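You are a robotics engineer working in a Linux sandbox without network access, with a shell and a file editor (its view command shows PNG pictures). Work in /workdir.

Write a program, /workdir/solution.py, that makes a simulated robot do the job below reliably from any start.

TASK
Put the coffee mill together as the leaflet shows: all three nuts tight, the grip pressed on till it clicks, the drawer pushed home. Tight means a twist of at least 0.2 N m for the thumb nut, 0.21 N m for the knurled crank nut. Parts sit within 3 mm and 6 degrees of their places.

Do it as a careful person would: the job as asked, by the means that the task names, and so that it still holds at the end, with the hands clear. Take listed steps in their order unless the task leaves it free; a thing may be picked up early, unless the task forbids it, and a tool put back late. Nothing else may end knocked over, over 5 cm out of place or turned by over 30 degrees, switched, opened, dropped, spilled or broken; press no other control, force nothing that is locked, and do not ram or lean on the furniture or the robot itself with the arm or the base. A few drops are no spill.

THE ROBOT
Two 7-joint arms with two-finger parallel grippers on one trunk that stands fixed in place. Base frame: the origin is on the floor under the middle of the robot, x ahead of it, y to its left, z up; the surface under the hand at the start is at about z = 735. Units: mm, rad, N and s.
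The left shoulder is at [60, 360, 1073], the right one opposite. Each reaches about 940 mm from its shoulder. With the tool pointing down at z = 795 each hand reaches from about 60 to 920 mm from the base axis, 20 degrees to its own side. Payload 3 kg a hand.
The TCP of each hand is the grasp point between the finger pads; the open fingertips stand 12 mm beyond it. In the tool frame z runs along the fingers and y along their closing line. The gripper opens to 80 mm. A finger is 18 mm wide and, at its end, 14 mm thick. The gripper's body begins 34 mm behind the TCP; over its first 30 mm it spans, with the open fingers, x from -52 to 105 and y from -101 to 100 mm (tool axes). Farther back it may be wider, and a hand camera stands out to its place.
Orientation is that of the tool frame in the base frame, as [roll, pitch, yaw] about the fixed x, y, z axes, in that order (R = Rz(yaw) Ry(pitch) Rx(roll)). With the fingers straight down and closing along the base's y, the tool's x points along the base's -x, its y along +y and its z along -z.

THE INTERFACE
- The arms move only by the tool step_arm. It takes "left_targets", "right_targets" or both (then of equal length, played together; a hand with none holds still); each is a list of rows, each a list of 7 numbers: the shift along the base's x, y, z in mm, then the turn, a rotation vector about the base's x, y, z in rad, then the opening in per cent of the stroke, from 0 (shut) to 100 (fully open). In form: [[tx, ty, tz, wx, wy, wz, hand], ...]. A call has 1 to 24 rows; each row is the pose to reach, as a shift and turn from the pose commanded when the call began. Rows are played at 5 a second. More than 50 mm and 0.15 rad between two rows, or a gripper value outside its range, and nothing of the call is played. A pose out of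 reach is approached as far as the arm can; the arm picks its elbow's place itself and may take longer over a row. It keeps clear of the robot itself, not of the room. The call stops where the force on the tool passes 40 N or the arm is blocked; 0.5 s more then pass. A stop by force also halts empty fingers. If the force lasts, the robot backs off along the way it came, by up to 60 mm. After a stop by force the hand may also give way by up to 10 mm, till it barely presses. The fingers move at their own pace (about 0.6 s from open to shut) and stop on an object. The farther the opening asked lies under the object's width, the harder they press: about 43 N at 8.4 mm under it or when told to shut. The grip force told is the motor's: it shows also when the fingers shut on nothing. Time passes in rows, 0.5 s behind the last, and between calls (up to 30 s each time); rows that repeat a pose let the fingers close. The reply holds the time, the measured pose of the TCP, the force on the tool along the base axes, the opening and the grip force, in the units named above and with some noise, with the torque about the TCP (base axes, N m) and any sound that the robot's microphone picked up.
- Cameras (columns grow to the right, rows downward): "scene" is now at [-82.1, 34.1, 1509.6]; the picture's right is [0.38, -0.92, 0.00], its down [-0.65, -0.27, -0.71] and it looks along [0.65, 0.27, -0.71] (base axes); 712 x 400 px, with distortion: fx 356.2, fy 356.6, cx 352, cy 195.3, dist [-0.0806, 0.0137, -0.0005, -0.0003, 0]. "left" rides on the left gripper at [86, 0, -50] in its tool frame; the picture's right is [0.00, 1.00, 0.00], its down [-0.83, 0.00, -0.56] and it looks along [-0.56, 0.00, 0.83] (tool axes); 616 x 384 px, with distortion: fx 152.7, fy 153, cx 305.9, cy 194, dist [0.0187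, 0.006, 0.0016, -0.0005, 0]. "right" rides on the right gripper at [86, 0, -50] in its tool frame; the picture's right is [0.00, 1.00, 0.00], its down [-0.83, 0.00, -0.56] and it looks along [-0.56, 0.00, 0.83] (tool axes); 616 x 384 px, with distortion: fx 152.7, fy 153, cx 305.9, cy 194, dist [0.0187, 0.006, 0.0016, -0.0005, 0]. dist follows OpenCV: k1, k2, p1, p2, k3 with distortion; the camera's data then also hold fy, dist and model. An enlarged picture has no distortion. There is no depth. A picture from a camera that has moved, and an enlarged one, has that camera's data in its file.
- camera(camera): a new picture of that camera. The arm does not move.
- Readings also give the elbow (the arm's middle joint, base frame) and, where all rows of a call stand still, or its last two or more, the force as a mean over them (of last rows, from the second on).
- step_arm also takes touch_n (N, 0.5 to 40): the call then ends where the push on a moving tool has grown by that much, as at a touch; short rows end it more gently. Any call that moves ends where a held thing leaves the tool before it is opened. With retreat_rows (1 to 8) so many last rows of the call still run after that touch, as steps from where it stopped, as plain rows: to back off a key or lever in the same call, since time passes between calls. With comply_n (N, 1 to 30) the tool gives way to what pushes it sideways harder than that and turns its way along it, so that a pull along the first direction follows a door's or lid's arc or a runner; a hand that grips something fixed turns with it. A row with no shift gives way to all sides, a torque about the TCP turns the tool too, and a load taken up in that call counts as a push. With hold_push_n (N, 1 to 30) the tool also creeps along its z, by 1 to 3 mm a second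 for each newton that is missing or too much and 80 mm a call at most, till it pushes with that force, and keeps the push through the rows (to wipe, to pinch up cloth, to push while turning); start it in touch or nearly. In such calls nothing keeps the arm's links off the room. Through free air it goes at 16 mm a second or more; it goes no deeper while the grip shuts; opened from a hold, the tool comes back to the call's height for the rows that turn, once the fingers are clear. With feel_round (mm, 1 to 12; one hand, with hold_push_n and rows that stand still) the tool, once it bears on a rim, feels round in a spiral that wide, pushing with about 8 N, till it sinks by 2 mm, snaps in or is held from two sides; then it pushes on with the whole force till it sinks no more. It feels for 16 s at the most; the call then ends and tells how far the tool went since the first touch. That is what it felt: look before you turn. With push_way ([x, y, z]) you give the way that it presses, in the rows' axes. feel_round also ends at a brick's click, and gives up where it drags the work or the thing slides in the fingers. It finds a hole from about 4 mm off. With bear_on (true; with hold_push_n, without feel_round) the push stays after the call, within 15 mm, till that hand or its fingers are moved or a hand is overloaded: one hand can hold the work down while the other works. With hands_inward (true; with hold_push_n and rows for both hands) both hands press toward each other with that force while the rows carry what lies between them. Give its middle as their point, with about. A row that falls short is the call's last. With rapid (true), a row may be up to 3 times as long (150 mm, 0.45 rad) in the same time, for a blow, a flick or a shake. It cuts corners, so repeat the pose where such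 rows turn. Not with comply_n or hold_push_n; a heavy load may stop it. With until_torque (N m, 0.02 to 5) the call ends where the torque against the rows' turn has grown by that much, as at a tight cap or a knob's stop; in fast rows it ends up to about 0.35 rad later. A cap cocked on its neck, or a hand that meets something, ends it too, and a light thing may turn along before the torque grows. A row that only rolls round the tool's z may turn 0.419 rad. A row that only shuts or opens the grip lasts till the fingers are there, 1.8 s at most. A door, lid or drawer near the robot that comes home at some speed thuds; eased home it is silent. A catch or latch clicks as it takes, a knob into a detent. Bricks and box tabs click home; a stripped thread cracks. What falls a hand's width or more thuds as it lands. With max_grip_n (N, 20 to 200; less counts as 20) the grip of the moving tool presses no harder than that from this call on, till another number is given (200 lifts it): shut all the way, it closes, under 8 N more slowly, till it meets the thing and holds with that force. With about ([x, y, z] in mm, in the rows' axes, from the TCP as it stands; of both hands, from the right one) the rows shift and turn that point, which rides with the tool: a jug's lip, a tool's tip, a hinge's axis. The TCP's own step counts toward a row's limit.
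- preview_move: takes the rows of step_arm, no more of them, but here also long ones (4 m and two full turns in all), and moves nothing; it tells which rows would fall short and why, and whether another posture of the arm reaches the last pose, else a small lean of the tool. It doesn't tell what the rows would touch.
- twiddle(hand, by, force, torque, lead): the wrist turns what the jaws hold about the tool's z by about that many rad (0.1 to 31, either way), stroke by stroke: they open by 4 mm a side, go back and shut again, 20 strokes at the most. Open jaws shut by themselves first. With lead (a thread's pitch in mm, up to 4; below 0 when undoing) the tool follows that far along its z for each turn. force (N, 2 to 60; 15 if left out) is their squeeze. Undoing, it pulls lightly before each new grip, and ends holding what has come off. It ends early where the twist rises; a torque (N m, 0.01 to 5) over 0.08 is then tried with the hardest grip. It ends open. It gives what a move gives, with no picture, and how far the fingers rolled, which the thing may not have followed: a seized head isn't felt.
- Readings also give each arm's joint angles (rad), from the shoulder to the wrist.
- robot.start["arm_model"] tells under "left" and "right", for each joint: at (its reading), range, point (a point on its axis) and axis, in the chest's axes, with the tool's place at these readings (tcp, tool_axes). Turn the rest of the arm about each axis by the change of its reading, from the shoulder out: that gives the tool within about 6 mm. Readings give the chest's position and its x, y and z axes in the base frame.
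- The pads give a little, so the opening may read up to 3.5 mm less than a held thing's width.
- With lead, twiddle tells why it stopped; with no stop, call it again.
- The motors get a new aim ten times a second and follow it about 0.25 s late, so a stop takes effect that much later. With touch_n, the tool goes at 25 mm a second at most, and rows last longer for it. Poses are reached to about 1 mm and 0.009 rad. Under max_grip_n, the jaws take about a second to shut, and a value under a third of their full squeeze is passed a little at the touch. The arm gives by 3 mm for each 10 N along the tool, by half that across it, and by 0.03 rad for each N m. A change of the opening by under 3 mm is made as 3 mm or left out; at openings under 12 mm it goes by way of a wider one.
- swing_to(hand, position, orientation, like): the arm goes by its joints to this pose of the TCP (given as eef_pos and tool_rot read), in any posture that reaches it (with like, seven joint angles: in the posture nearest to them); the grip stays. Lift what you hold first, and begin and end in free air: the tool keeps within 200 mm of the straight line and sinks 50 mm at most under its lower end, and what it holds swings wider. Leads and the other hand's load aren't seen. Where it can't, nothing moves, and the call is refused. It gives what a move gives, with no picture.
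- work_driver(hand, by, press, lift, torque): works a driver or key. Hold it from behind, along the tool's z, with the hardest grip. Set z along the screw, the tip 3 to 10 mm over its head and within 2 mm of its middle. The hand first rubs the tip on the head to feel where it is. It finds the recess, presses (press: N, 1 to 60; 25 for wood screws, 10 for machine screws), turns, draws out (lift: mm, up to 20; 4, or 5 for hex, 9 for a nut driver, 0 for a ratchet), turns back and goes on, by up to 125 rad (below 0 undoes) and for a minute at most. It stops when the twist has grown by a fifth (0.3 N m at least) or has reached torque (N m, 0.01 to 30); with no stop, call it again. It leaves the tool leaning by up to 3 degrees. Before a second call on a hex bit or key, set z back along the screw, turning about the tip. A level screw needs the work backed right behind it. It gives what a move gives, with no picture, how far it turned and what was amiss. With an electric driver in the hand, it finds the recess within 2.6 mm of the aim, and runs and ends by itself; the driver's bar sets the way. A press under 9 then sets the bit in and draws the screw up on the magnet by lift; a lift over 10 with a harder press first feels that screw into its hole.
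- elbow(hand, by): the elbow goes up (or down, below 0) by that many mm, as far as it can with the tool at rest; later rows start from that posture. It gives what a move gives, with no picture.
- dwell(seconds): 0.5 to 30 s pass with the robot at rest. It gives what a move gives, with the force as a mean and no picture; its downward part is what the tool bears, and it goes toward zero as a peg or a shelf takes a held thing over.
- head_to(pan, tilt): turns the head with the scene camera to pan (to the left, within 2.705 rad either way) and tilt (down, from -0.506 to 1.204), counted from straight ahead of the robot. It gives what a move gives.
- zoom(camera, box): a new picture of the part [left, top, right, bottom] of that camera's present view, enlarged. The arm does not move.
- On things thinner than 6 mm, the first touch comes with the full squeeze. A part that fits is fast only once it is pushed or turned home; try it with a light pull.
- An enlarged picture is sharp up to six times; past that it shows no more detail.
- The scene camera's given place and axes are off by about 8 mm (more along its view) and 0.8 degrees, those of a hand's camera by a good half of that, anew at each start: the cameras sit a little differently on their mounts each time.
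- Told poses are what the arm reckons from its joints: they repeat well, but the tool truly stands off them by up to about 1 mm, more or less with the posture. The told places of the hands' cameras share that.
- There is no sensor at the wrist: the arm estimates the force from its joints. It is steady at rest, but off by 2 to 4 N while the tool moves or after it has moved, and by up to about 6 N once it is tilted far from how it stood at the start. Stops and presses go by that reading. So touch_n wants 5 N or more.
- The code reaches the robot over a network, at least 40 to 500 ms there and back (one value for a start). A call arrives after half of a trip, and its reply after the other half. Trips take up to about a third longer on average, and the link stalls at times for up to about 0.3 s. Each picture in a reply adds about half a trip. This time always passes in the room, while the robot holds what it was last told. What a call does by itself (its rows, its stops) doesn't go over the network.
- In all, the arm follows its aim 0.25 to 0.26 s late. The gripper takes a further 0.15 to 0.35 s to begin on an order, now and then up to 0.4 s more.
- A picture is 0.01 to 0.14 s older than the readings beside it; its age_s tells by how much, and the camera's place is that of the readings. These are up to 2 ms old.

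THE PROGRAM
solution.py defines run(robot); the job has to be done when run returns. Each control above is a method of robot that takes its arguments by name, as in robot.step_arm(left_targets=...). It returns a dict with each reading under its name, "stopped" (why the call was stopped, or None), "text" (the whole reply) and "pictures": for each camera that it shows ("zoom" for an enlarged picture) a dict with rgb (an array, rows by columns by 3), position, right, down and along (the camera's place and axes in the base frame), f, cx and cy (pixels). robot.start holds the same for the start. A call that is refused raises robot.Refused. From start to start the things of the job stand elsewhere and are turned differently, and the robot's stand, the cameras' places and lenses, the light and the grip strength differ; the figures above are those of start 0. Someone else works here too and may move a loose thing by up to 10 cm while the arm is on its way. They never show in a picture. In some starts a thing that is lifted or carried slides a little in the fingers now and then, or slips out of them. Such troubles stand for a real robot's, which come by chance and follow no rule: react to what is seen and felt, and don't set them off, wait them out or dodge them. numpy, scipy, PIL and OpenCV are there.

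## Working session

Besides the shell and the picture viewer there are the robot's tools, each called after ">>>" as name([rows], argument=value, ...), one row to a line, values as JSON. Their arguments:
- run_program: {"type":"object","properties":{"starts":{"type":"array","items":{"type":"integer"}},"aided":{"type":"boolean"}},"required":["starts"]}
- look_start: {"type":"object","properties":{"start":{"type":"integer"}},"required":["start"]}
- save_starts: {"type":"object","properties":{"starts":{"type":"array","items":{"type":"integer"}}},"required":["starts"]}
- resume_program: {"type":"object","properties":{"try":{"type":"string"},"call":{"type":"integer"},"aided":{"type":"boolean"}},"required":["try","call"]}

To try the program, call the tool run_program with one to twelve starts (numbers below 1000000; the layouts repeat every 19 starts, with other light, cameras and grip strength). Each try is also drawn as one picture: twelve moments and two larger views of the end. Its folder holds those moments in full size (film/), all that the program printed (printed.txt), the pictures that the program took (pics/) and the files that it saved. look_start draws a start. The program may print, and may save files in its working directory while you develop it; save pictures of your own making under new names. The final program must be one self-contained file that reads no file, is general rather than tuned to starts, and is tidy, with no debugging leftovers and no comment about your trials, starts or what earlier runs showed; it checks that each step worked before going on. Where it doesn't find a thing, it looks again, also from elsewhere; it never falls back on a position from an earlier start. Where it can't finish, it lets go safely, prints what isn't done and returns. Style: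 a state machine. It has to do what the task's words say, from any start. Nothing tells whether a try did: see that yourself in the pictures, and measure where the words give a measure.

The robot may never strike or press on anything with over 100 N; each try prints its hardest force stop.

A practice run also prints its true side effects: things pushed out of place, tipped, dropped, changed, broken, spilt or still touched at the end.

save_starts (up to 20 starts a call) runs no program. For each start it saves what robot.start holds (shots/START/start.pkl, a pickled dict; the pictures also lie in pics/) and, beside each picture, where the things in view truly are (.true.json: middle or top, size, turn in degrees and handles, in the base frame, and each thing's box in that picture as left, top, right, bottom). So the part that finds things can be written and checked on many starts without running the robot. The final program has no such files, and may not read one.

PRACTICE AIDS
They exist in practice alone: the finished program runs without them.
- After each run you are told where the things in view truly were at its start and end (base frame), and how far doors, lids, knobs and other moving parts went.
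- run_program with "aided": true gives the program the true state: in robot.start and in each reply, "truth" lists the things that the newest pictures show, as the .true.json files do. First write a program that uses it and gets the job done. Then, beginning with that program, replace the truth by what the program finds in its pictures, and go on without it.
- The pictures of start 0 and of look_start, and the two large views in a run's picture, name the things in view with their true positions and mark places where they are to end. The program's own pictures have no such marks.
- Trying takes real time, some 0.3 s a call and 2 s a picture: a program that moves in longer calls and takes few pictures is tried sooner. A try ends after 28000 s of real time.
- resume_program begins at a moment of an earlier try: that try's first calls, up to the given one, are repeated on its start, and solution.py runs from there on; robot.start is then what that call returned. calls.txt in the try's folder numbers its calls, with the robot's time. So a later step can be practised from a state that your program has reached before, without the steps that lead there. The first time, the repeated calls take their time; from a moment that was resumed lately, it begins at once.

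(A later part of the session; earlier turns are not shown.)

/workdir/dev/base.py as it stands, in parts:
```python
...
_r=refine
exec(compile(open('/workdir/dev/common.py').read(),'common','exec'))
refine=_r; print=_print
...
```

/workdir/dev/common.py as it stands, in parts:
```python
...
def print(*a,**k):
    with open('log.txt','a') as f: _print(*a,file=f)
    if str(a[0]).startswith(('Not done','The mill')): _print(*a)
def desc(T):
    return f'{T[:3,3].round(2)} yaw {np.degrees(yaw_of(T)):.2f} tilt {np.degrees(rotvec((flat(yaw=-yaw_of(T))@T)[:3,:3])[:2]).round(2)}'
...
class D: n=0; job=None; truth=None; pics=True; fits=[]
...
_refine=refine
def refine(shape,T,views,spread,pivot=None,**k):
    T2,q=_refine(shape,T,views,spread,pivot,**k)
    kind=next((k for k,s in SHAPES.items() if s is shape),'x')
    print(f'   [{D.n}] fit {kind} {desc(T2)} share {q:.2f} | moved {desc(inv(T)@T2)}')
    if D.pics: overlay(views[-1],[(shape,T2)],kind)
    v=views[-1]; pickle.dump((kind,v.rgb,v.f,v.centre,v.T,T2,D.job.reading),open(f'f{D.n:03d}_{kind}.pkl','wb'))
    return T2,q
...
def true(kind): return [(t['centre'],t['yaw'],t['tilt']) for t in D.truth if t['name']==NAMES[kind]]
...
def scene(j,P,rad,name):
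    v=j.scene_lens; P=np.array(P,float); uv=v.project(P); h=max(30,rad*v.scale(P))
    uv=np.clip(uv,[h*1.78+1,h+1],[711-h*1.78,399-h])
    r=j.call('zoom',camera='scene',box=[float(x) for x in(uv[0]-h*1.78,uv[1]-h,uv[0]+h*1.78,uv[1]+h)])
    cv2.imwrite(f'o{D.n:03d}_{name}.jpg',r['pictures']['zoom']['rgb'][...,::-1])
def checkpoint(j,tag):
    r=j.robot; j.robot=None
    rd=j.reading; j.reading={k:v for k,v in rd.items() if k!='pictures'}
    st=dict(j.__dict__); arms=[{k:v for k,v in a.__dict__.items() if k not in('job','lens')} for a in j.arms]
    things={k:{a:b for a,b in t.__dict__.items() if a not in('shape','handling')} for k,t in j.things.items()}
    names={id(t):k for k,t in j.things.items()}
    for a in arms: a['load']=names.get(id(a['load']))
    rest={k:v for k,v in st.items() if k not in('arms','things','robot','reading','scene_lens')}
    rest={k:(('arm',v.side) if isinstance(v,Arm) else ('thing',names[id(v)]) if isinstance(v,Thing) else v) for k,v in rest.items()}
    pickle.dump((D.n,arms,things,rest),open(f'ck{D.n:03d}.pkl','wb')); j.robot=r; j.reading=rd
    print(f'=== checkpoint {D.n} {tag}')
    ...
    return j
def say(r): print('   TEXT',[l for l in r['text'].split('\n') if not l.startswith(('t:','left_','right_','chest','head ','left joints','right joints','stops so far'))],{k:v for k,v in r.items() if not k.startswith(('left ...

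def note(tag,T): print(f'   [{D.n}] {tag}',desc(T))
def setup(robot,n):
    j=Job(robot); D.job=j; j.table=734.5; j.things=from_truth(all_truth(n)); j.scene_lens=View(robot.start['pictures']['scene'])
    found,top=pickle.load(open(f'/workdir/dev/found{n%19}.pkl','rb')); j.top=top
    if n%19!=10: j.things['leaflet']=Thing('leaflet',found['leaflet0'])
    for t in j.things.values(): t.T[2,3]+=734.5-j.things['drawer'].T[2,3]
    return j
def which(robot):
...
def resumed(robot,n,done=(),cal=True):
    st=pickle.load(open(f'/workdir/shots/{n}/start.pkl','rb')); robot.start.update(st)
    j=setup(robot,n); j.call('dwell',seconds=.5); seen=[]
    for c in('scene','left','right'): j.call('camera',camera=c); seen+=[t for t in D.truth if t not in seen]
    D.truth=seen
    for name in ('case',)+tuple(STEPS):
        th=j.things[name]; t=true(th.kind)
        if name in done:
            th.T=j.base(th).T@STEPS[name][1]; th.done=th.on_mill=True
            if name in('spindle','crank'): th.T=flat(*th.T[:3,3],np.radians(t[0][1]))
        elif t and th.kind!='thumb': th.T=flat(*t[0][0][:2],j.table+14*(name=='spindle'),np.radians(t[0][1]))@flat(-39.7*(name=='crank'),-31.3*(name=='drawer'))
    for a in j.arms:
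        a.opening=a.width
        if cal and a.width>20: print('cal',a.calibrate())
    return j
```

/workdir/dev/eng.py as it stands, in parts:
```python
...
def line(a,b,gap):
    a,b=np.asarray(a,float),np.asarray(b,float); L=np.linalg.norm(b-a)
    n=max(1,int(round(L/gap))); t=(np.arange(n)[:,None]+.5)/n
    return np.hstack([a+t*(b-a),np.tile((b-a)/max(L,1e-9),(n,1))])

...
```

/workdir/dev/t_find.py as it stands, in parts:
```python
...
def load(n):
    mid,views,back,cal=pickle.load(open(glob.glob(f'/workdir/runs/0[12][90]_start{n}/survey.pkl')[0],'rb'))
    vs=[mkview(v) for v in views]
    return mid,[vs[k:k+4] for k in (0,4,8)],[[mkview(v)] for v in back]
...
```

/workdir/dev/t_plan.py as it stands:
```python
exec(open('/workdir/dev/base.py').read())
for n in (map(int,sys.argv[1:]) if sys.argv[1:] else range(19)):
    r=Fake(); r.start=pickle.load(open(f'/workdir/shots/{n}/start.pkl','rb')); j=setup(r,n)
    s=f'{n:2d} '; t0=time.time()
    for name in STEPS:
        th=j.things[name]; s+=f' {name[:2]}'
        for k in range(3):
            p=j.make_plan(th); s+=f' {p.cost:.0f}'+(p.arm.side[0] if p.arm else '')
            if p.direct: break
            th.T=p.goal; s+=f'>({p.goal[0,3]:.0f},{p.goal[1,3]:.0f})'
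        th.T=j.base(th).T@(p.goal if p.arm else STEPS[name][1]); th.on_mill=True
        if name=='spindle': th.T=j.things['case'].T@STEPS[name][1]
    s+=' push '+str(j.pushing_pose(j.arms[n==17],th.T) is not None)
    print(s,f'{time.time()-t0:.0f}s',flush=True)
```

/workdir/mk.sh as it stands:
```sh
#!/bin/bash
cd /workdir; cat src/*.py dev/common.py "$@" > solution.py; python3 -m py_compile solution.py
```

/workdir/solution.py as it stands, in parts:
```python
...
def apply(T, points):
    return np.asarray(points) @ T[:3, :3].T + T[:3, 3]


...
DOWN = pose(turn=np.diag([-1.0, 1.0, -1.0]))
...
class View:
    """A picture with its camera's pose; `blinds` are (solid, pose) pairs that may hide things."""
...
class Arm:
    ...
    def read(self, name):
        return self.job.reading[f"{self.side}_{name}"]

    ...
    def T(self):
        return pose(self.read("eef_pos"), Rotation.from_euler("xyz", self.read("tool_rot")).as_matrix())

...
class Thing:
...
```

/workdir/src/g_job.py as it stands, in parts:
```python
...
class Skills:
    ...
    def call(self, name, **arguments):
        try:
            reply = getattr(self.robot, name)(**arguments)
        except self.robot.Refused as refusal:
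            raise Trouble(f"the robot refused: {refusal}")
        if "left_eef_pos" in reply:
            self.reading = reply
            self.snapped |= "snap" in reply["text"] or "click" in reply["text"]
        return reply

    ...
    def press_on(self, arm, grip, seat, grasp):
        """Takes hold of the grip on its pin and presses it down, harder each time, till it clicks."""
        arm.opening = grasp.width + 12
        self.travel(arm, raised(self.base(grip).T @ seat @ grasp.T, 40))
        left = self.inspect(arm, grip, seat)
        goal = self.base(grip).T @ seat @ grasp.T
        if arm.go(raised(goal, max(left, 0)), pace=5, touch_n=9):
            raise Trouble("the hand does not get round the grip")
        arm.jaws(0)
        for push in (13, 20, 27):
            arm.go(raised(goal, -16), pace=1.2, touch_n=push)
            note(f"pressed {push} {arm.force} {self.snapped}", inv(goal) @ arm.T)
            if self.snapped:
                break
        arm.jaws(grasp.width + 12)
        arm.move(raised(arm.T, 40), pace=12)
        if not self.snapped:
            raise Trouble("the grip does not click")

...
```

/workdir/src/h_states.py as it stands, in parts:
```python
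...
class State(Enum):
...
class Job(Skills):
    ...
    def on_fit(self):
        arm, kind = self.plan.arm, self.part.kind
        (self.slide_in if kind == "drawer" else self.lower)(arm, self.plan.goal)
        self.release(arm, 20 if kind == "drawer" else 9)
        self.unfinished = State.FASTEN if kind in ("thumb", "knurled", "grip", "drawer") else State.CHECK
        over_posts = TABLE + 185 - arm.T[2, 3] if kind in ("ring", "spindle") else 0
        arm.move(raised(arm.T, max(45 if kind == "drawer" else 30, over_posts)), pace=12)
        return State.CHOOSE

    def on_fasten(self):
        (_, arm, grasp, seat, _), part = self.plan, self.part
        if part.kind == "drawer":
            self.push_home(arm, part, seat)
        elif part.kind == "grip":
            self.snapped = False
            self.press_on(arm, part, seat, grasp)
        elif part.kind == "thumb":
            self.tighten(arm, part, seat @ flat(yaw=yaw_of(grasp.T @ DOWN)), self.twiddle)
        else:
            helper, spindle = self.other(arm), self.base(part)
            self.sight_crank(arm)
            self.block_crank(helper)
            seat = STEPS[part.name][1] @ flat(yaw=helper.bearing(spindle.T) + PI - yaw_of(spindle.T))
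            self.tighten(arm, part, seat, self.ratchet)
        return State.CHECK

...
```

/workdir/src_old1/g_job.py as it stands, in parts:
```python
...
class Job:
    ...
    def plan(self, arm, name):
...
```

```bash
cd /workdir && sed -n 312,330p runs/032_start7/log.txt | cut -c1-260; sed -n 318,336p runs/032_start14/log.txt | cut -c1-260
```

```text
   [490] fit grip [704.6  377.12 924.01] yaw 35.07 tilt [-0.03 -0.13] share 0.92 | moved [0.01 0.   0.03] yaw 0.00 tilt [-0.01 -0.01]
   [490] fit grip [704.63 377.12 924.09] yaw 35.07 tilt [-0.51 -0.32] share 0.92 | moved [ 0.03 -0.02  0.11] yaw 0.00 tilt [-0.48 -0.19]
   [491] fit x [622.95 369.44 734.51] yaw 4.46 tilt [-0.03 -0.01] share 0.74 | moved [-0.41 -0.44 -0.05] yaw 0.06 tilt [-0.  0.]
   [492] fit crank [623.54 370.32 891.16] yaw 4.53 tilt [0.03 0.02] share 0.74 | moved [ 0.09 -0.29  0.17] yaw -0.23 tilt [0.03 0.01]
   [492] fit crank [623.55 370.32 891.16] yaw 4.53 tilt [0.03 0.03] share 0.75 | moved [ 0.1  -0.29  0.17] yaw 0.91 tilt [0.03 0.03]
   [494] down 0 [ 0.11 -0.71  9.67] yaw 0.03 tilt [0.05 0.32]
   [495] fit grip [705.51 376.24 909.81] yaw 34.56 tilt [0.08 0.33] share 0.91 | moved [ 0.01 -0.01  0.03] yaw 0.00 tilt [-0.01 -0.01]
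   [495] fit grip [705.56 376.21 909.85] yaw 34.56 tilt [-0.38  0.17] share 0.92 | moved [ 0.04 -0.06  0.07] yaw 0.00 tilt [-0.47 -0.17]
   [495] seen [ 0.11 -0.71  9.67] yaw 0.03 tilt [0.05 0.32]
   ST before [([705.0, 376.0, 927.0], 34.0, 0)] [([662.0, 373.0, 904.0], 4.0, 1)] [([622.0, 369.0, 808.0], 4.0, 0)]
   [497] pressed 10 [ 0.73 -1.28  0.37] yaw 0.03 tilt [-0.13  0.09]
   ! 498 step_arm ['heard: snap']
   [498] pressed 20 [ 0.67 -1.72 -1.03] yaw -0.09 tilt [-0.13  0.09]
   [499] pressed 30 [ 1.86 -2.77 -1.33] yaw -0.14 tilt [-0.21 -0.05]
   ST after [([707.0, 375.0, 916.0], 34.0, 2)] [([664.0, 372.0, 904.0], 4.0, 2)] [([623.0, 369.0, 809.0], 4.0, 0)] [-5.4 -1.  29.1]
NO CLICK
fit: the left arm did not arrive (it fell short)
>>> on_recover grip t 1045.0 w 38.5
>>> PLAN grip 0.0 left True [ 0.  0. 26.] yaw -30.00 tilt [0. 0.]
>>> on_fit grip t 1058.8 w 29.2
   [495] fit grip [696.42 402.96 923.05] yaw 87.38 tilt [-0.09  0.28] share 0.88 | moved [ 0.01 -0.04  0.03] yaw 0.00 tilt [-0.    0.01]
   [495] fit grip [696.45 402.9  923.09] yaw 87.38 tilt [-0.37  0.69] share 0.89 | moved [-0.04 -0.08  0.07] yaw -0.00 tilt [-0.28  0.42]
   [496] fit x [614.79 406.95 734.18] yaw -3.06 tilt [0.01 0.07] share 0.76 | moved [ 0.13 -0.04 -0.04] yaw 0.28 tilt [-0.01  0.  ]
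   [497] fit crank [615.75 407.12 890.81] yaw -2.08 tilt [ 0.02 -0.07] share 0.84 | moved [ 0.27 -0.08  0.13] yaw 0.14 tilt [ 0.03 -0.08]
   [497] fit crank [615.79 407.77 891.07] yaw -2.54 tilt [ 0.02 -0.12] share 0.74 | moved [ 0.33 -0.43  0.39] yaw 0.83 tilt [ 0.02 -0.13]
   [499] down 0 [ 0.15 -0.12 10.51] yaw 0.03 tilt [ 0.18 -0.24]
   [500] fit grip [697.55 404.3  910.46] yaw 87.95 tilt [ 0.1  -0.26] share 0.90 | moved [ 0.01 -0.05  0.03] yaw 0.00 tilt [-0.    0.01]
   [500] fit grip [697.6  404.24 910.48] yaw 87.95 tilt [-0.17  0.12] share 0.89 | moved [-0.05 -0.1   0.06] yaw -0.00 tilt [-0.27  0.39]
   [500] seen [ 0.15 -0.12 10.51] yaw 0.03 tilt [ 0.18 -0.24]
   ST before [([698.0, 404.0, 928.0], 88.0, 0)] [([656.0, 406.0, 904.0], -3.0, 1)] [([616.0, 407.0, 808.0], -3.0, 0)]
   [502] pressed 10 [-0.27 -1.03 -0.29] yaw -0.02 tilt [-0.06 -0.16]
   ! 503 step_arm ['heard: snap']
   [503] pressed 20 [-0.25 -2.16 -2.39] yaw -0.02 tilt [-0.35 -0.12]
   [504] pressed 30 [-0.53 -2.77 -3.49] yaw -0.02 tilt [-0.35 -0.12]
   ST after [([700.0, 404.0, 915.0], 88.0, 2)] [([657.0, 406.0, 903.0], -2.0, 2)] [([616.0, 407.0, 809.0], -3.0, 0)] [-4.7 -0.3 28.8]
NO CLICK
fit: the left arm did not arrive (it fell short)
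>>> on_recover grip t 1080.8 w 38.2
```

```bash
cd /workdir && python3 - <<'EOF'
p='src/g_job.py'; s=open(p).read()
s=s.replace('''            self.reading = reply
            self.snapped |= "snap" in reply["text"] or "click" in reply["text"]
''','''            self.reading = reply
        self.snapped |= any(line.startswith("heard") and ("snap" in line or "click" in line) for line in reply["text"].splitlines())
''')
s=s.replace("for push in (13, 20, 27):","for push in (13, 20, 27, 33):")
open(p,'w').write(s)
p='src/h_states.py'; s=open(p).read()
s=s.replace('''            self.snapped = False
            self.press_on''','''            self.press_on''')
s=s.replace('''        arm, kind = self.plan.arm, self.part.kind
''','''        arm, kind, self.snapped = self.plan.arm, self.part.kind, False
''')
open(p,'w').write(s)
p='dev/common.py'; s=open(p).read()
s=s.replace("j=Job(robot); D.job=j; j.table=734.5; j.things","j=Job(robot); D.job=j; j.things")
s=s.replace("found,top=pickle.load(open(f'/workdir/dev/found{n%19}.pkl','rb')); j.top=top\n    if n%19!=10: j.things['leaflet']=Thing('leaflet',found['leaflet0'])","found,top=pickle.load(open(f'/workdir/dev/got{n%19}.pkl','rb')); j.top=top")
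s=s.replace("t.T[2,3]+=734.5-j.things['drawer'].T[2,3]\n    return j","t.T[2,3]+=734.5-z0\n    j.things['leaflet']=Thing('leaflet',found['leaflet'])\n    return j")
s=s.replace("    for t in j.things.values(): t.T[2,3]+=","    z0=j.things['drawer'].T[2,3]\n    for t in j.things.values(): t.T[2,3]+=")
s=s.replace("j.table+14","TABLE+14")
s=s.replace("v=j.scene_lens; P=","v=View(j.robot.start['pictures']['scene']); P=")
a=s.index('def checkpoint'); b=s.index('def say(r)')
s=s[:a]+s[b:]
open(p,'w').write(s)
EOF
sed -i 's/; j.table=734.5//' dev/base.py
cat > dev/trace.py <<'EOF'
def trace(name):
    f=getattr(Job,name)
    def g(s):
        if name!='on_choose': print('>>>',name,s.part and s.part.name,'t',s.reading['t'],'w',s.plan.arm and s.plan.arm.width,'call',D.n)
        r=f(s)
        if name=='on_survey':
            for t in s.things.values(): print('   FOUND',t.name,desc(t.T),t in s.missing)
        if name=='on_choose' and r is State.FETCH: p=s.plan; print('>>> PLAN',s.part.name,f'{p.cost:.1f}',p.arm.side,p.direct,desc(p.grasp.T@DOWN))
        if name=='on_check' and D.truth: print('   TRUE',true(s.part.kind),'case',true('case'),'crank',true('crank'))
        if name=='on_finish' and 'case' in s.things: scene(s,apply(s.things['case'].T,(0,0,90)),170,'end')
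        return r
    setattr(Job,name,g)
for n in dir(Job):
    if n.startswith('on_'): trace(n)
EOF
cat > mkfinal.py <<'EOF'
import glob,re
s=''.join(open(f).read() for f in sorted(glob.glob('/workdir/src/*.py')))
s=''.join(l for l in s.splitlines(True) if not l.strip().startswith('note('))
open('/workdir/solution.py','w').write(s); compile(s,'s','exec'); print(len(s.splitlines()),'lines')
EOF
python3 dev/t_plan.py 0 3 7 10 13 16 17 & python3 dev/t_plan.py 1 2 4 5 6 8 9 11 12 14 15 18; wait
```

```text
 1  ri 4l sp 0l ho 5l br 4l th 2l th 2l cr 3l kn 2l gr 0l dr 3l push True 6s
 2  ri 4l sp 0l ho 4l br 4l th 2l th 2l cr 3l kn 2l gr 0l dr 3l push True 6s
 0  ri 5l>(583,18) 4l sp 0l ho 4l br 4l th 2l th 2l cr 4l kn 2l gr 0l dr 2l>(601,79) 2l push True 15s
 4  ri 5l sp 0l ho 4l br 4l th 2l th 2l cr 4l kn 2l gr 0l dr 5l>(587,39) 5l push True 7s
 3  ri 4l sp 0l ho 5l br 4l th 2l th 4l cr 3l kn 2l gr 0l dr 2l>(601,30) 1l push True 8s
 7  ri 4l sp 0l ho 4l br 4l th 2l th 2l cr 7r>(648,-76) 3l kn 2l gr 0l dr 6l push True 10s
 5  ri 4l>(541,160) 4l sp 0l ho 4l br 4l th 2l th 2l cr 3l kn 5r>(556,-110) 2l gr 0l dr 1l>(587,-110) 1l push True 16s
 6  ri 5l sp 0l ho 4l br 4l th 2l th 2l cr 3l kn 2l gr 0l dr 2l push True 5s
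10  ri 4l sp 0l ho 4l br 4l th 2l th 8l>(546,-127) 2l cr 3l kn 2l gr 1l dr 2l push True 10s
 8  ri 4l sp 0l ho 4l br 4l th 2l th 2l cr 7r>(605,-1) 3l kn 2l gr 0l dr 7l push True 10s
13  ri 4l>(568,-21) 4l sp 0l ho 4l br 4l th 2l th 2l cr 3l kn 2l gr 0l dr 4l push True 10s
 9  ri 4l sp 0l ho 4l br 4l th 2l th 8l>(558,21) 2l cr 3l kn 2l gr 0l dr 3l>(570,110) 3l push True 11s
16  ri 4l sp 0l ho 4l br 4l th 2l th 2l cr 3l kn 11l>(573,63) 2l gr 0l dr 2l push True 9s
17  ri 4r sp 0r ho 4r br 4r th 2r th 2r cr 3r kn 2r gr 0r dr 6r push True 6s
11  ri 4l sp 0l ho 4l br 4l th 2l th 2l cr 7l>(509,110) 4l kn 2l gr 0l dr 2r>(591,-29) 2l push True 13s
12  ri 4l sp 0l ho 4l br 4l th 2l th 2l cr 3l kn 2l gr 0l dr 4l push True 5s
14  ri 4l sp 0l ho 4l br 4l th 9l>(450,178) 2l th 2l cr 6r>(605,138) 3l kn 2l gr 0l dr 5r>(537,72) 4l push True 16s
15  ri 5l>(605,144) 4l sp 0l ho 4l br 7l>(545,-126) 4l th 2l th 2l cr 3l kn 8r>(590,-36) 2l gr 0l dr 5l push True 15s
18  ri 5l sp 0l ho 4l br 4l th 2l th 3l cr 3l kn 2l gr 1l dr 4l push True 4s
```

```bash
cd /workdir && df -h . | tail -1; du -sh runs; ./mk.sh dev/trace.py
```

```text
/dev/vda        252G  5.8G   76G   8% /
4.3G	runs
```

>>> run_program(starts=[19,20,21,22,23,24,25,26], aided=true)

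```text
start 19: the program crashed; ended at 29 s after 27 calls; force stops 0; side effects: none; picture: runs/033_start19/film.png
truly, at the start (base frame, mm): coffee mill case middle [547.0, 468.0, 808.0], turned 179.0 degrees; ring burr middle [541.0, 595.0, 748.0], turned 174.0 degrees; burr spindle middle [636.0, 631.0, 804.0], turned -102.0 degrees; brass mill hopper middle [619.0, 771.0, 757.0], turned 122.0 degrees; bearing bridge middle [416.0, 692.0, 740.0], turned -78.0 degrees; mill crank middle [684.0, 20.0, 748.0], turned -81.0 degrees; wooden mill drawer middle [700.0, 383.0, 754.0], turned -179.0 degrees; thumb nut middle [536.0, 314.0, 742.0], turned 99.0 degrees; thumb nut middle [506.0, 114.0, 742.0], turned -45.0 degrees; knurled crank nut middle [610.0, 280.0, 745.0], turned -130.0 degrees; crank grip middle [571.0, 121.0, 752.0], turned 9.0 degrees; spindle block middle [636.0, 631.0, 742.0], turned -102.0 degrees; table down button middle [345.0, -3.0, 692.0], slid to -0.0 (shut 0.0, open 2.0); table up button middle [345.0, 40.0, 692.0], slid to -0.0 (shut 0.0, open 2.0)
truly, at the end (base frame, mm): coffee mill case middle [547.0, 468.0, 808.0], turned 179.0 degrees; ring burr middle [541.0, 595.0, 748.0], turned 174.0 degrees; burr spindle middle [636.0, 631.0, 804.0], turned -102.0 degrees; brass mill hopper middle [619.0, 771.0, 757.0], turned 122.0 degrees; bearing bridge middle [416.0, 692.0, 740.0], turned -78.0 degrees; mill crank middle [684.0, 20.0, 748.0], turned -81.0 degrees; wooden mill drawer middle [700.0, 383.0, 754.0], turned -179.0 degrees; thumb nut middle [536.0, 314.0, 742.0], turned 99.0 degrees; thumb nut middle [506.0, 114.0, 742.0], turned -45.0 degrees; knurled crank nut middle [610.0, 280.0, 745.0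], turned -130.0 degrees; crank grip middle [571.0, 121.0, 752.0], turned 9.0 degrees; spindle block middle [636.0, 631.0, 742.0], turned -102.0 degrees
truly, parts that move: table down button slides from 0 (shut) to 2 (open) mm: -0 at the start, -0 to -0 on the way, -0 at the end; table up button slides from 0 (shut) to 2 (open) mm: -0 at the start, -0 to -0 on the way, -0 at the end
Traceback (most recent call last):
  File "solution.py", line 1857, in run
    Job(robot).run()
    ~~~~~~~~~~~~~~^^
  File "solution.py", line 1718, in run
    state = getattr(self, "on_" + state.name.lower())()
  File "solution.py", line 1949, in g
    r=f(s)
  File "solution.py", line 1734, in on_survey
    self.survey(*((480, 0), (540, 60), (430, -60))[self.setbacks % 3])
    ~~~~~~~~~~~^^^^^^^^^^^^^^^^^^^^^^^^^^^^^^^^^^^^^^^^^^^^^^^^^^^^^^^
  File "solution.py", line 1236, in survey
    found = {kind: facing(T, stations) for kind, T in chart.find(["case"], 2)}
                                                      ~~~~~~~~~~^^^^^^^^^^^^^
  File "solution.py", line 607, in find
    fits = [(*self.fit(kind, T), kind) for kind in dict.fromkeys(map(kind_of, names)) for T in self.guesses(kind, count)]
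              ~~~~~~~~^^^^^^^^^
  File "solution.py", line 600, in fit
    found = settle(shape, search(shape, T, views, XY, 8, 1, turns)[0], views, (4, 3, 2.5))[0]
            ~~~~~~^^^^^^^^^^^^^^^^^^^^^^^^^^^^^^^^^^^^^^^^^^^^^^^^^^^^^^^^^^^^^^^^^^^^^^^^
  File "solution.py", line 512, in settle
    return refine(shape, T, views, TIPPED if tipped(T) else ON_TABLE, pose(middle_of(shape, T)), reaches)
TypeError: refine() takes from 4 to 5 positional arguments but 6 were given

start 20: the program crashed; ended at 18 s after 27 calls; force stops 0; side effects: none; picture: runs/033_start20/film.png
truly, at the start (base frame, mm): coffee mill case middle [788.0, 288.0, 808.0], turned -103.0 degrees; ring burr middle [669.0, 590.0, 748.0], turned -47.0 degrees; burr spindle middle [551.0, 479.0, 804.0], turned -87.0 degrees; brass mill hopper middle [588.0, 759.0, 757.0], turned -167.0 degrees; bearing bridge middle [473.0, 698.0, 740.0], turned 64.0 degrees; mill crank middle [544.0, 190.0, 748.0], turned 0.0 degrees; wooden mill drawer middle [561.0, 332.0, 754.0], turned -71.0 degrees; thumb nut middle [460.0, 69.0, 742.0], turned -16.0 degrees; thumb nut middle [469.0, -88.0, 742.0], turned 136.0 degrees; knurled crank nut middle [652.0, 36.0, 745.0], turned 165.0 degrees; crank grip middle [594.0, -65.0, 752.0], turned -109.0 degrees; spindle block middle [551.0, 479.0, 742.0], turned -87.0 degrees; table up button middle [395.0, -60.0, 692.0], slid to -0.0 (shut 0.0, open 2.0); table down button middle [395.0, -103.0, 692.0], slid to -0.0 (shut 0.0, open 2.0)
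truly, at the end (base frame, mm): coffee mill case middle [788.0, 288.0, 808.0], turned -103.0 degrees; ring burr middle [669.0, 590.0, 748.0], turned -47.0 degrees; burr spindle middle [551.0, 479.0, 804.0], turned -87.0 degrees; brass mill hopper middle [588.0, 759.0, 757.0], turned -167.0 degrees; bearing bridge middle [473.0, 698.0, 740.0], turned 64.0 degrees; mill crank middle [544.0, 190.0, 748.0], turned 0.0 degrees; wooden mill drawer middle [561.0, 332.0, 754.0], turned -71.0 degrees; thumb nut middle [460.0, 69.0, 742.0], turned -16.0 degrees; thumb nut middle [469.0, -88.0, 742.0], turned 136.0 degrees; knurled crank nut middle [652.0, 36.0, 745.0], turned 165.0 degrees; crank grip middle [594.0, -65.0, 752.0], turned -109.0 degrees; spindle block middle [551.0, 479.0, 742.0], turned -87.0 degrees
truly, parts that move: table up button slides from 0 (shut) to 2 (open) mm: -0 at the start, -0 to -0 on the way, -0 at the end; table down button slides from 0 (shut) to 2 (open) mm: -0 at the start, -0 to -0 on the way, -0 at the end
Traceback (most recent call last):
  File "solution.py", line 1857, in run
    Job(robot).run()
    ~~~~~~~~~~~~~~^^
  File "solution.py", line 1718, in run
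    state = getattr(self, "on_" + state.name.lower())()
  File "solution.py", line 1949, in g
    r=f(s)
  File "solution.py", line 1734, in on_survey
    self.survey(*((480, 0), (540, 60), (430, -60))[self.setbacks % 3])
    ~~~~~~~~~~~^^^^^^^^^^^^^^^^^^^^^^^^^^^^^^^^^^^^^^^^^^^^^^^^^^^^^^^
  File "solution.py", line 1236, in survey
    found = {kind: facing(T, stations) for kind, T in chart.find(["case"], 2)}
                                                      ~~~~~~~~~~^^^^^^^^^^^^^
  File "solution.py", line 607, in find
    fits = [(*self.fit(kind, T), kind) for kind in dict.fromkeys(map(kind_of, names)) for T in self.guesses(kind, count)]
              ~~~~~~~~^^^^^^^^^
  File "solution.py", line 600, in fit
    found = settle(shape, search(shape, T, views, XY, 8, 1, turns)[0], views, (4, 3, 2.5))[0]
            ~~~~~~^^^^^^^^^^^^^^^^^^^^^^^^^^^^^^^^^^^^^^^^^^^^^^^^^^^^^^^^^^^^^^^^^^^^^^^^
  File "solution.py", line 512, in settle
    return refine(shape, T, views, TIPPED if tipped(T) else ON_TABLE, pose(middle_of(shape, T)), reaches)
TypeError: refine() takes from 4 to 5 positional arguments but 6 were given

start 21: the program crashed; ended at 26 s after 27 calls; force stops 0; side effects: none; picture: runs/033_start21/film.png
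truly, at the start (base frame, mm): coffee mill case middle [626.0, 311.0, 808.0], turned -163.0 degrees; ring burr middle [459.0, 700.0, 748.0], turned 71.0 degrees; burr spindle middle [654.0, 555.0, 804.0], turned -89.0 degrees; brass mill hopper middle [611.0, 743.0, 757.0], turned 163.0 degrees; bearing bridge middle [479.0, 548.0, 740.0], turned 78.0 degrees; mill crank middle [637.0, -55.0, 748.0], turned -12.0 degrees; wooden mill drawer middle [436.0, 376.0, 754.0], turned 177.0 degrees; thumb nut middle [584.0, 64.0, 742.0], turned 51.0 degrees; thumb nut middle [718.0, 156.0, 742.0], turned -121.0 degrees; knurled crank nut middle [396.0, 183.0, 745.0], turned 21.0 degrees; crank grip middle [458.0, 85.0, 752.0], turned -107.0 degrees; table up button middle [345.0, -10.0, 692.0], slid to -0.0 (shut 0.0, open 2.0); table down button middle [345.0, -53.0, 692.0], slid to -0.0 (shut 0.0, open 2.0)
truly, at the end (base frame, mm): coffee mill case middle [626.0, 311.0, 808.0], turned -163.0 degrees; ring burr middle [459.0, 700.0, 748.0], turned 71.0 degrees; burr spindle middle [654.0, 555.0, 804.0], turned -89.0 degrees; brass mill hopper middle [611.0, 743.0, 757.0], turned 163.0 degrees; bearing bridge middle [479.0, 548.0, 740.0], turned 78.0 degrees; mill crank middle [637.0, -55.0, 748.0], turned -12.0 degrees; wooden mill drawer middle [436.0, 376.0, 754.0], turned 177.0 degrees; thumb nut middle [584.0, 64.0, 742.0], turned 51.0 degrees; thumb nut middle [718.0, 156.0, 742.0], turned -121.0 degrees; knurled crank nut middle [396.0, 183.0, 745.0], turned 21.0 degrees; crank grip middle [458.0, 85.0, 752.0], turned -107.0 degrees; spindle block middle [654.0, 555.0, 742.0], turned -89.0 degrees
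truly, parts that move: table up button slides from 0 (shut) to 2 (open) mm: -0 at the start, -0 to -0 on the way, -0 at the end; table down button slides from 0 (shut) to 2 (open) mm: -0 at the start, -0 to -0 on the way, -0 at the end
Traceback (most recent call last):
  File "solution.py", line 1857, in run
    Job(robot).run()
    ~~~~~~~~~~~~~~^^
  File "solution.py", line 1718, in run
    state = getattr(self, "on_" + state.name.lower())()
  File "solution.py", line 1949, in g
    r=f(s)
  File "solution.py", line 1734, in on_survey
    self.survey(*((480, 0), (540, 60), (430, -60))[self.setbacks % 3])
    ~~~~~~~~~~~^^^^^^^^^^^^^^^^^^^^^^^^^^^^^^^^^^^^^^^^^^^^^^^^^^^^^^^
  File "solution.py", line 1236, in survey
    found = {kind: facing(T, stations) for kind, T in chart.find(["case"], 2)}
                                                      ~~~~~~~~~~^^^^^^^^^^^^^
  File "solution.py", line 607, in find
    fits = [(*self.fit(kind, T), kind) for kind in dict.fromkeys(map(kind_of, names)) for T in self.guesses(kind, count)]
              ~~~~~~~~^^^^^^^^^
  File "solution.py", line 600, in fit
    found = settle(shape, search(shape, T, views, XY, 8, 1, turns)[0], views, (4, 3, 2.5))[0]
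            ~~~~~~^^^^^^^^^^^^^^^^^^^^^^^^^^^^^^^^^^^^^^^^^^^^^^^^^^^^^^^^^^^^^^^^^^^^^^^^
  File "solution.py", line 512, in settle
    return refine(shape, T, views, TIPPED if tipped(T) else ON_TABLE, pose(middle_of(shape, T)), reaches)
TypeError: refine() takes from 4 to 5 positional arguments but 6 were given

start 22: the program crashed; ended at 13 s after 27 calls; force stops 0; side effects: none; picture: runs/033_start22/film.png
truly, at the start (base frame, mm): coffee mill case middle [768.0, 334.0, 808.0], turned -124.0 degrees; ring burr middle [488.0, 385.0, 748.0], turned -129.0 degrees; burr spindle middle [577.0, 527.0, 804.0], turned -79.0 degrees; brass mill hopper middle [558.0, 753.0, 757.0], turned -146.0 degrees; bearing bridge middle [690.0, 681.0, 740.0], turned -56.0 degrees; mill crank middle [580.0, 101.0, 748.0], turned -61.0 degrees; wooden mill drawer middle [720.0, 148.0, 754.0], turned 125.0 degrees; thumb nut middle [546.0, 261.0, 742.0], turned 162.0 degrees; thumb nut middle [751.0, -8.0, 742.0], turned -94.0 degrees; knurled crank nut middle [493.0, 245.0, 745.0], turned 175.0 degrees; crank grip middle [463.0, 44.0, 752.0], turned -156.0 degrees; spindle block middle [577.0, 527.0, 742.0], turned -79.0 degrees
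truly, at the end (base frame, mm): coffee mill case middle [768.0, 334.0, 808.0], turned -124.0 degrees; ring burr middle [488.0, 385.0, 748.0], turned -129.0 degrees; burr spindle middle [577.0, 527.0, 804.0], turned -79.0 degrees; brass mill hopper middle [558.0, 753.0, 757.0], turned -146.0 degrees; bearing bridge middle [690.0, 681.0, 740.0], turned -56.0 degrees; mill crank middle [580.0, 101.0, 748.0], turned -61.0 degrees; wooden mill drawer middle [720.0, 148.0, 754.0], turned 125.0 degrees; thumb nut middle [546.0, 261.0, 742.0], turned 162.0 degrees; thumb nut middle [751.0, -8.0, 742.0], turned -94.0 degrees; knurled crank nut middle [493.0, 245.0, 745.0], turned 175.0 degrees; crank grip middle [463.0, 44.0, 752.0], turned -156.0 degrees; spindle block middle [577.0, 527.0, 742.0], turned -79.0 degrees
truly, parts that move: table up button slides from 0 (shut) to 2 (open) mm: -0 at the start, -0 to -0 on the way, -0 at the end; table down button slides from 0 (shut) to 2 (open) mm: -0 at the start, -0 to -0 on the way, -0 at the end
Traceback (most recent call last):
  File "solution.py", line 1857, in run
    Job(robot).run()
    ~~~~~~~~~~~~~~^^
  File "solution.py", line 1718, in run
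    state = getattr(self, "on_" + state.name.lower())()
  File "solution.py", line 1949, in g
    r=f(s)
  File "solution.py", line 1734, in on_survey
    self.survey(*((480, 0), (540, 60), (430, -60))[self.setbacks % 3])
    ~~~~~~~~~~~^^^^^^^^^^^^^^^^^^^^^^^^^^^^^^^^^^^^^^^^^^^^^^^^^^^^^^^
  File "solution.py", line 1236, in survey
    found = {kind: facing(T, stations) for kind, T in chart.find(["case"], 2)}
                                                      ~~~~~~~~~~^^^^^^^^^^^^^
  File "solution.py", line 607, in find
    fits = [(*self.fit(kind, T), kind) for kind in dict.fromkeys(map(kind_of, names)) for T in self.guesses(kind, count)]
              ~~~~~~~~^^^^^^^^^
  File "solution.py", line 600, in fit
    found = settle(shape, search(shape, T, views, XY, 8, 1, turns)[0], views, (4, 3, 2.5))[0]
            ~~~~~~^^^^^^^^^^^^^^^^^^^^^^^^^^^^^^^^^^^^^^^^^^^^^^^^^^^^^^^^^^^^^^^^^^^^^^^^
  File "solution.py", line 512, in settle
    return refine(shape, T, views, TIPPED if tipped(T) else ON_TABLE, pose(middle_of(shape, T)), reaches)
TypeError: refine() takes from 4 to 5 positional arguments but 6 were given

start 23: the program crashed; ended at 25 s after 27 calls; force stops 0; side effects: none; picture: runs/033_start23/film.png
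truly, at the start (base frame, mm): coffee mill case middle [671.0, 388.0, 808.0], turned 26.0 degrees; ring burr middle [537.0, 253.0, 748.0], turned 6.0 degrees; burr spindle middle [631.0, 594.0, 804.0], turned -106.0 degrees; brass mill hopper middle [493.0, 560.0, 757.0], turned -102.0 degrees; bearing bridge middle [558.0, 744.0, 740.0], turned 34.0 degrees; mill crank middle [709.0, 45.0, 748.0], turned 163.0 degrees; wooden mill drawer middle [789.0, 208.0, 754.0], turned -87.0 degrees; thumb nut middle [495.0, 426.0, 742.0], turned 124.0 degrees; thumb nut middle [495.0, -91.0, 742.0], turned -87.0 degrees; knurled crank nut middle [550.0, 149.0, 745.0], turned -94.0 degrees; crank grip middle [451.0, 302.0, 752.0], turned -98.0 degrees; spindle block middle [631.0, 594.0, 742.0], turned -106.0 degrees; table up button middle [395.0, -60.0, 692.0], slid to -0.0 (shut 0.0, open 2.0); table down button middle [395.0, -103.0, 692.0], slid to -0.0 (shut 0.0, open 2.0)
truly, at the end (base frame, mm): coffee mill case middle [671.0, 388.0, 808.0], turned 26.0 degrees; ring burr middle [537.0, 253.0, 748.0], turned 6.0 degrees; burr spindle middle [631.0, 594.0, 804.0], turned -106.0 degrees; brass mill hopper middle [493.0, 560.0, 757.0], turned -102.0 degrees; bearing bridge middle [558.0, 744.0, 740.0], turned 34.0 degrees; mill crank middle [709.0, 45.0, 748.0], turned 163.0 degrees; wooden mill drawer middle [789.0, 208.0, 754.0], turned -87.0 degrees; thumb nut middle [495.0, 426.0, 742.0], turned 124.0 degrees; thumb nut middle [495.0, -91.0, 742.0], turned -87.0 degrees; knurled crank nut middle [550.0, 149.0, 745.0], turned -94.0 degrees; crank grip middle [451.0, 302.0, 752.0], turned -98.0 degrees
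truly, parts that move: table up button slides from 0 (shut) to 2 (open) mm: -0 at the start, -0 to -0 on the way, -0 at the end; table down button slides from 0 (shut) to 2 (open) mm: -0 at the start, -0 to -0 on the way, -0 at the end
Traceback (most recent call last):
  File "solution.py", line 1857, in run
    Job(robot).run()
    ~~~~~~~~~~~~~~^^
  File "solution.py", line 1718, in run
    state = getattr(self, "on_" + state.name.lower())()
  File "solution.py", line 1949, in g
    r=f(s)
  File "solution.py", line 1734, in on_survey
    self.survey(*((480, 0), (540, 60), (430, -60))[self.setbacks % 3])
    ~~~~~~~~~~~^^^^^^^^^^^^^^^^^^^^^^^^^^^^^^^^^^^^^^^^^^^^^^^^^^^^^^^
  File "solution.py", line 1236, in survey
    found = {kind: facing(T, stations) for kind, T in chart.find(["case"], 2)}
                                                      ~~~~~~~~~~^^^^^^^^^^^^^
  File "solution.py", line 607, in find
    fits = [(*self.fit(kind, T), kind) for kind in dict.fromkeys(map(kind_of, names)) for T in self.guesses(kind, count)]
              ~~~~~~~~^^^^^^^^^
  File "solution.py", line 600, in fit
    found = settle(shape, search(shape, T, views, XY, 8, 1, turns)[0], views, (4, 3, 2.5))[0]
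            ~~~~~~^^^^^^^^^^^^^^^^^^^^^^^^^^^^^^^^^^^^^^^^^^^^^^^^^^^^^^^^^^^^^^^^^^^^^^^^
  File "solution.py", line 512, in settle
    return refine(shape, T, views, TIPPED if tipped(T) else ON_TABLE, pose(middle_of(shape, T)), reaches)
TypeError: refine() takes from 4 to 5 positional arguments but 6 were given

start 24: the program crashed; ended at 27 s after 27 calls; force stops 0; side effects: none; picture: runs/033_start24/film.png
truly, at the start (base frame, mm): coffee mill case middle [685.0, 387.0, 808.0], turned -92.0 degrees; ring burr middle [726.0, 540.0, 748.0], turned -13.0 degrees; burr spindle middle [595.0, 522.0, 804.0], turned -93.0 degrees; brass mill hopper middle [469.0, 489.0, 757.0], turned -124.0 degrees; bearing bridge middle [602.0, 698.0, 740.0], turned 23.0 degrees; mill crank middle [643.0, 154.0, 748.0], turned -58.0 degrees; wooden mill drawer middle [487.0, 358.0, 754.0], turned 79.0 degrees; thumb nut middle [505.0, -12.0, 742.0], turned -130.0 degrees; thumb nut middle [544.0, 247.0, 742.0], turned -57.0 degrees; knurled crank nut middle [725.0, -81.0, 745.0], turned -129.0 degrees; crank grip middle [608.0, 12.0, 752.0], turned -84.0 degrees; table up button middle [395.0, -60.0, 692.0], slid to -0.0 (shut 0.0, open 2.0); spindle block middle [595.0, 522.0, 742.0], turned -93.0 degrees; table down button middle [395.0, -103.0, 692.0], slid to -0.0 (shut 0.0, open 2.0)
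truly, at the end (base frame, mm): coffee mill case middle [685.0, 387.0, 808.0], turned -92.0 degrees; ring burr middle [726.0, 540.0, 748.0], turned -13.0 degrees; burr spindle middle [595.0, 522.0, 804.0], turned -93.0 degrees; brass mill hopper middle [469.0, 489.0, 757.0], turned -124.0 degrees; bearing bridge middle [602.0, 698.0, 740.0], turned 23.0 degrees; mill crank middle [643.0, 154.0, 748.0], turned -58.0 degrees; wooden mill drawer middle [487.0, 358.0, 754.0], turned 79.0 degrees; thumb nut middle [505.0, -12.0, 742.0], turned -130.0 degrees; thumb nut middle [544.0, 247.0, 742.0], turned -57.0 degrees; knurled crank nut middle [725.0, -81.0, 745.0], turned -129.0 degrees; crank grip middle [608.0, 12.0, 752.0], turned -84.0 degrees; spindle block middle [595.0, 522.0, 742.0], turned -93.0 degrees
truly, parts that move: table up button slides from 0 (shut) to 2 (open) mm: -0 at the start, -0 to -0 on the way, -0 at the end; table down button slides from 0 (shut) to 2 (open) mm: -0 at the start, -0 to -0 on the way, -0 at the end
Traceback (most recent call last):
  File "solution.py", line 1857, in run
    Job(robot).run()
    ~~~~~~~~~~~~~~^^
  File "solution.py", line 1718, in run
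    state = getattr(self, "on_" + state.name.lower())()
  File "solution.py", line 1949, in g
    r=f(s)
  File "solution.py", line 1734, in on_survey
    self.survey(*((480, 0), (540, 60), (430, -60))[self.setbacks % 3])
    ~~~~~~~~~~~^^^^^^^^^^^^^^^^^^^^^^^^^^^^^^^^^^^^^^^^^^^^^^^^^^^^^^^
  File "solution.py", line 1236, in survey
    found = {kind: facing(T, stations) for kind, T in chart.find(["case"], 2)}
                                                      ~~~~~~~~~~^^^^^^^^^^^^^
  File "solution.py", line 607, in find
    fits = [(*self.fit(kind, T), kind) for kind in dict.fromkeys(map(kind_of, names)) for T in self.guesses(kind, count)]
              ~~~~~~~~^^^^^^^^^
  File "solution.py", line 600, in fit
    found = settle(shape, search(shape, T, views, XY, 8, 1, turns)[0], views, (4, 3, 2.5))[0]
            ~~~~~~^^^^^^^^^^^^^^^^^^^^^^^^^^^^^^^^^^^^^^^^^^^^^^^^^^^^^^^^^^^^^^^^^^^^^^^^
  File "solution.py", line 512, in settle
    return refine(shape, T, views, TIPPED if tipped(T) else ON_TABLE, pose(middle_of(shape, T)), reaches)
TypeError: refine() takes from 4 to 5 positional arguments but 6 were given

start 25: the program crashed; ended at 25 s after 27 calls; force stops 0; side effects: none; picture: runs/033_start25/film.png
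truly, at the start (base frame, mm): coffee mill case middle [614.0, 419.0, 808.0], turned -174.0 degrees; ring burr middle [608.0, 585.0, 748.0], turned -79.0 degrees; burr spindle middle [522.0, 588.0, 804.0], turned -93.0 degrees; brass mill hopper middle [410.0, 524.0, 757.0], turned -64.0 degrees; bearing bridge middle [629.0, 722.0, 740.0], turned 103.0 degrees; mill crank middle [446.0, 226.0, 748.0], turned -79.0 degrees; wooden mill drawer middle [667.0, 229.0, 754.0], turned -139.0 degrees; thumb nut middle [549.0, 273.0, 742.0], turned -19.0 degrees; thumb nut middle [464.0, 101.0, 742.0], turned 62.0 degrees; knurled crank nut middle [428.0, 423.0, 745.0], turned -33.0 degrees; crank grip middle [633.0, 51.0, 752.0], turned 125.0 degrees; spindle block middle [522.0, 588.0, 742.0], turned -93.0 degrees; table up button middle [345.0, -10.0, 692.0], slid to -0.0 (shut 0.0, open 2.0)
truly, at the end (base frame, mm): coffee mill case middle [614.0, 419.0, 808.0], turned -174.0 degrees; ring burr middle [608.0, 585.0, 748.0], turned -79.0 degrees; burr spindle middle [522.0, 588.0, 804.0], turned -93.0 degrees; brass mill hopper middle [410.0, 524.0, 757.0], turned -64.0 degrees; bearing bridge middle [629.0, 722.0, 740.0], turned 103.0 degrees; mill crank middle [446.0, 226.0, 748.0], turned -79.0 degrees; wooden mill drawer middle [667.0, 229.0, 754.0], turned -139.0 degrees; thumb nut middle [549.0, 273.0, 742.0], turned -19.0 degrees; thumb nut middle [464.0, 101.0, 742.0], turned 62.0 degrees; knurled crank nut middle [428.0, 423.0, 745.0], turned -33.0 degrees; crank grip middle [633.0, 51.0, 752.0], turned 125.0 degrees; spindle block middle [522.0, 588.0, 742.0], turned -93.0 degrees
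truly, parts that move: table up button slides from 0 (shut) to 2 (open) mm: -0 at the start, -0 to -0 on the way, -0 at the end; table down button slides from 0 (shut) to 2 (open) mm: -0 at the start, -0 to -0 on the way, -0 at the end
Traceback (most recent call last):
  File "solution.py", line 1857, in run
    Job(robot).run()
    ~~~~~~~~~~~~~~^^
  File "solution.py", line 1718, in run
    state = getattr(self, "on_" + state.name.lower())()
  File "solution.py", line 1949, in g
    r=f(s)
  File "solution.py", line 1734, in on_survey
    self.survey(*((480, 0), (540, 60), (430, -60))[self.setbacks % 3])
    ~~~~~~~~~~~^^^^^^^^^^^^^^^^^^^^^^^^^^^^^^^^^^^^^^^^^^^^^^^^^^^^^^^
  File "solution.py", line 1236, in survey
    found = {kind: facing(T, stations) for kind, T in chart.find(["case"], 2)}
                                                      ~~~~~~~~~~^^^^^^^^^^^^^
  File "solution.py", line 607, in find
    fits = [(*self.fit(kind, T), kind) for kind in dict.fromkeys(map(kind_of, names)) for T in self.guesses(kind, count)]
              ~~~~~~~~^^^^^^^^^
  File "solution.py", line 600, in fit
    found = settle(shape, search(shape, T, views, XY, 8, 1, turns)[0], views, (4, 3, 2.5))[0]
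            ~~~~~~^^^^^^^^^^^^^^^^^^^^^^^^^^^^^^^^^^^^^^^^^^^^^^^^^^^^^^^^^^^^^^^^^^^^^^^^
  File "solution.py", line 512, in settle
    return refine(shape, T, views, TIPPED if tipped(T) else ON_TABLE, pose(middle_of(shape, T)), reaches)
TypeError: refine() takes from 4 to 5 positional arguments but 6 were given

start 26: the program crashed; ended at 32 s after 27 calls; force stops 0; side effects: none; picture: runs/033_start26/film.png
truly, at the start (base frame, mm): coffee mill case middle [626.0, 369.0, 808.0], turned 5.0 degrees; ring burr middle [582.0, 848.0, 748.0], turned -116.0 degrees; burr spindle middle [675.0, 582.0, 804.0], turned -123.0 degrees; brass mill hopper middle [539.0, 672.0, 757.0], turned 14.0 degrees; bearing bridge middle [430.0, 696.0, 740.0], turned 113.0 degrees; mill crank middle [443.0, 137.0, 748.0], turned 84.0 degrees; wooden mill drawer middle [794.0, 136.0, 754.0], turned -54.0 degrees; thumb nut middle [786.0, 331.0, 742.0], turned 143.0 degrees; thumb nut middle [510.0, 230.0, 742.0], turned -20.0 degrees; knurled crank nut middle [536.0, 104.0, 745.0], turned -125.0 degrees; crank grip middle [553.0, 45.0, 752.0], turned -4.0 degrees; table up button middle [345.0, -10.0, 692.0], slid to -0.0 (shut 0.0, open 2.0); table down button middle [345.0, -53.0, 692.0], slid to -0.0 (shut 0.0, open 2.0)
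truly, at the end (base frame, mm): coffee mill case middle [626.0, 369.0, 808.0], turned 5.0 degrees; ring burr middle [582.0, 848.0, 748.0], turned -116.0 degrees; burr spindle middle [675.0, 582.0, 804.0], turned -123.0 degrees; brass mill hopper middle [539.0, 672.0, 757.0], turned 14.0 degrees; bearing bridge middle [430.0, 696.0, 740.0], turned 113.0 degrees; mill crank middle [443.0, 137.0, 748.0], turned 84.0 degrees; wooden mill drawer middle [794.0, 136.0, 754.0], turned -54.0 degrees; thumb nut middle [786.0, 331.0, 742.0], turned 143.0 degrees; thumb nut middle [510.0, 230.0, 742.0], turned -20.0 degrees; knurled crank nut middle [536.0, 104.0, 745.0], turned -125.0 degrees; crank grip middle [553.0, 45.0, 752.0], turned -4.0 degrees; spindle block middle [675.0, 582.0, 742.0], turned -123.0 degrees
truly, parts that move: table up button slides from 0 (shut) to 2 (open) mm: -0 at the start, -0 to -0 on the way, -0 at the end; table down button slides from 0 (shut) to 2 (open) mm: -0 at the start, -0 to -0 on the way, -0 at the end
Traceback (most recent call last):
  File "solution.py", line 1857, in run
    Job(robot).run()
    ~~~~~~~~~~~~~~^^
  File "solution.py", line 1718, in run
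    state = getattr(self, "on_" + state.name.lower())()
  File "solution.py", line 1949, in g
    r=f(s)
  File "solution.py", line 1734, in on_survey
    self.survey(*((480, 0), (540, 60), (430, -60))[self.setbacks % 3])
    ~~~~~~~~~~~^^^^^^^^^^^^^^^^^^^^^^^^^^^^^^^^^^^^^^^^^^^^^^^^^^^^^^^
  File "solution.py", line 1236, in survey
    found = {kind: facing(T, stations) for kind, T in chart.find(["case"], 2)}
                                                      ~~~~~~~~~~^^^^^^^^^^^^^
  File "solution.py", line 607, in find
    fits = [(*self.fit(kind, T), kind) for kind in dict.fromkeys(map(kind_of, names)) for T in self.guesses(kind, count)]
              ~~~~~~~~^^^^^^^^^
  File "solution.py", line 600, in fit
    found = settle(shape, search(shape, T, views, XY, 8, 1, turns)[0], views, (4, 3, 2.5))[0]
            ~~~~~~^^^^^^^^^^^^^^^^^^^^^^^^^^^^^^^^^^^^^^^^^^^^^^^^^^^^^^^^^^^^^^^^^^^^^^^^
  File "solution.py", line 512, in settle
    return refine(shape, T, views, TIPPED if tipped(T) else ON_TABLE, pose(middle_of(shape, T)), reaches)
TypeError: refine() takes from 4 to 5 positional arguments but 6 were given
```

```bash
cd /workdir && sed -i 's/def refine(shape,T,views,spread,pivot=None,\*\*k):/def refine(shape,T,views,spread,*a,**k):/; s/T2,q=_refine(shape,T,views,spread,pivot,\*\*k)/T2,q=_refine(shape,T,views,spread,*a,**k)\n    if not D.job.things: return T2,q/' dev/common.py && ./mk.sh dev/trace.py
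```

```text
(no output)
```

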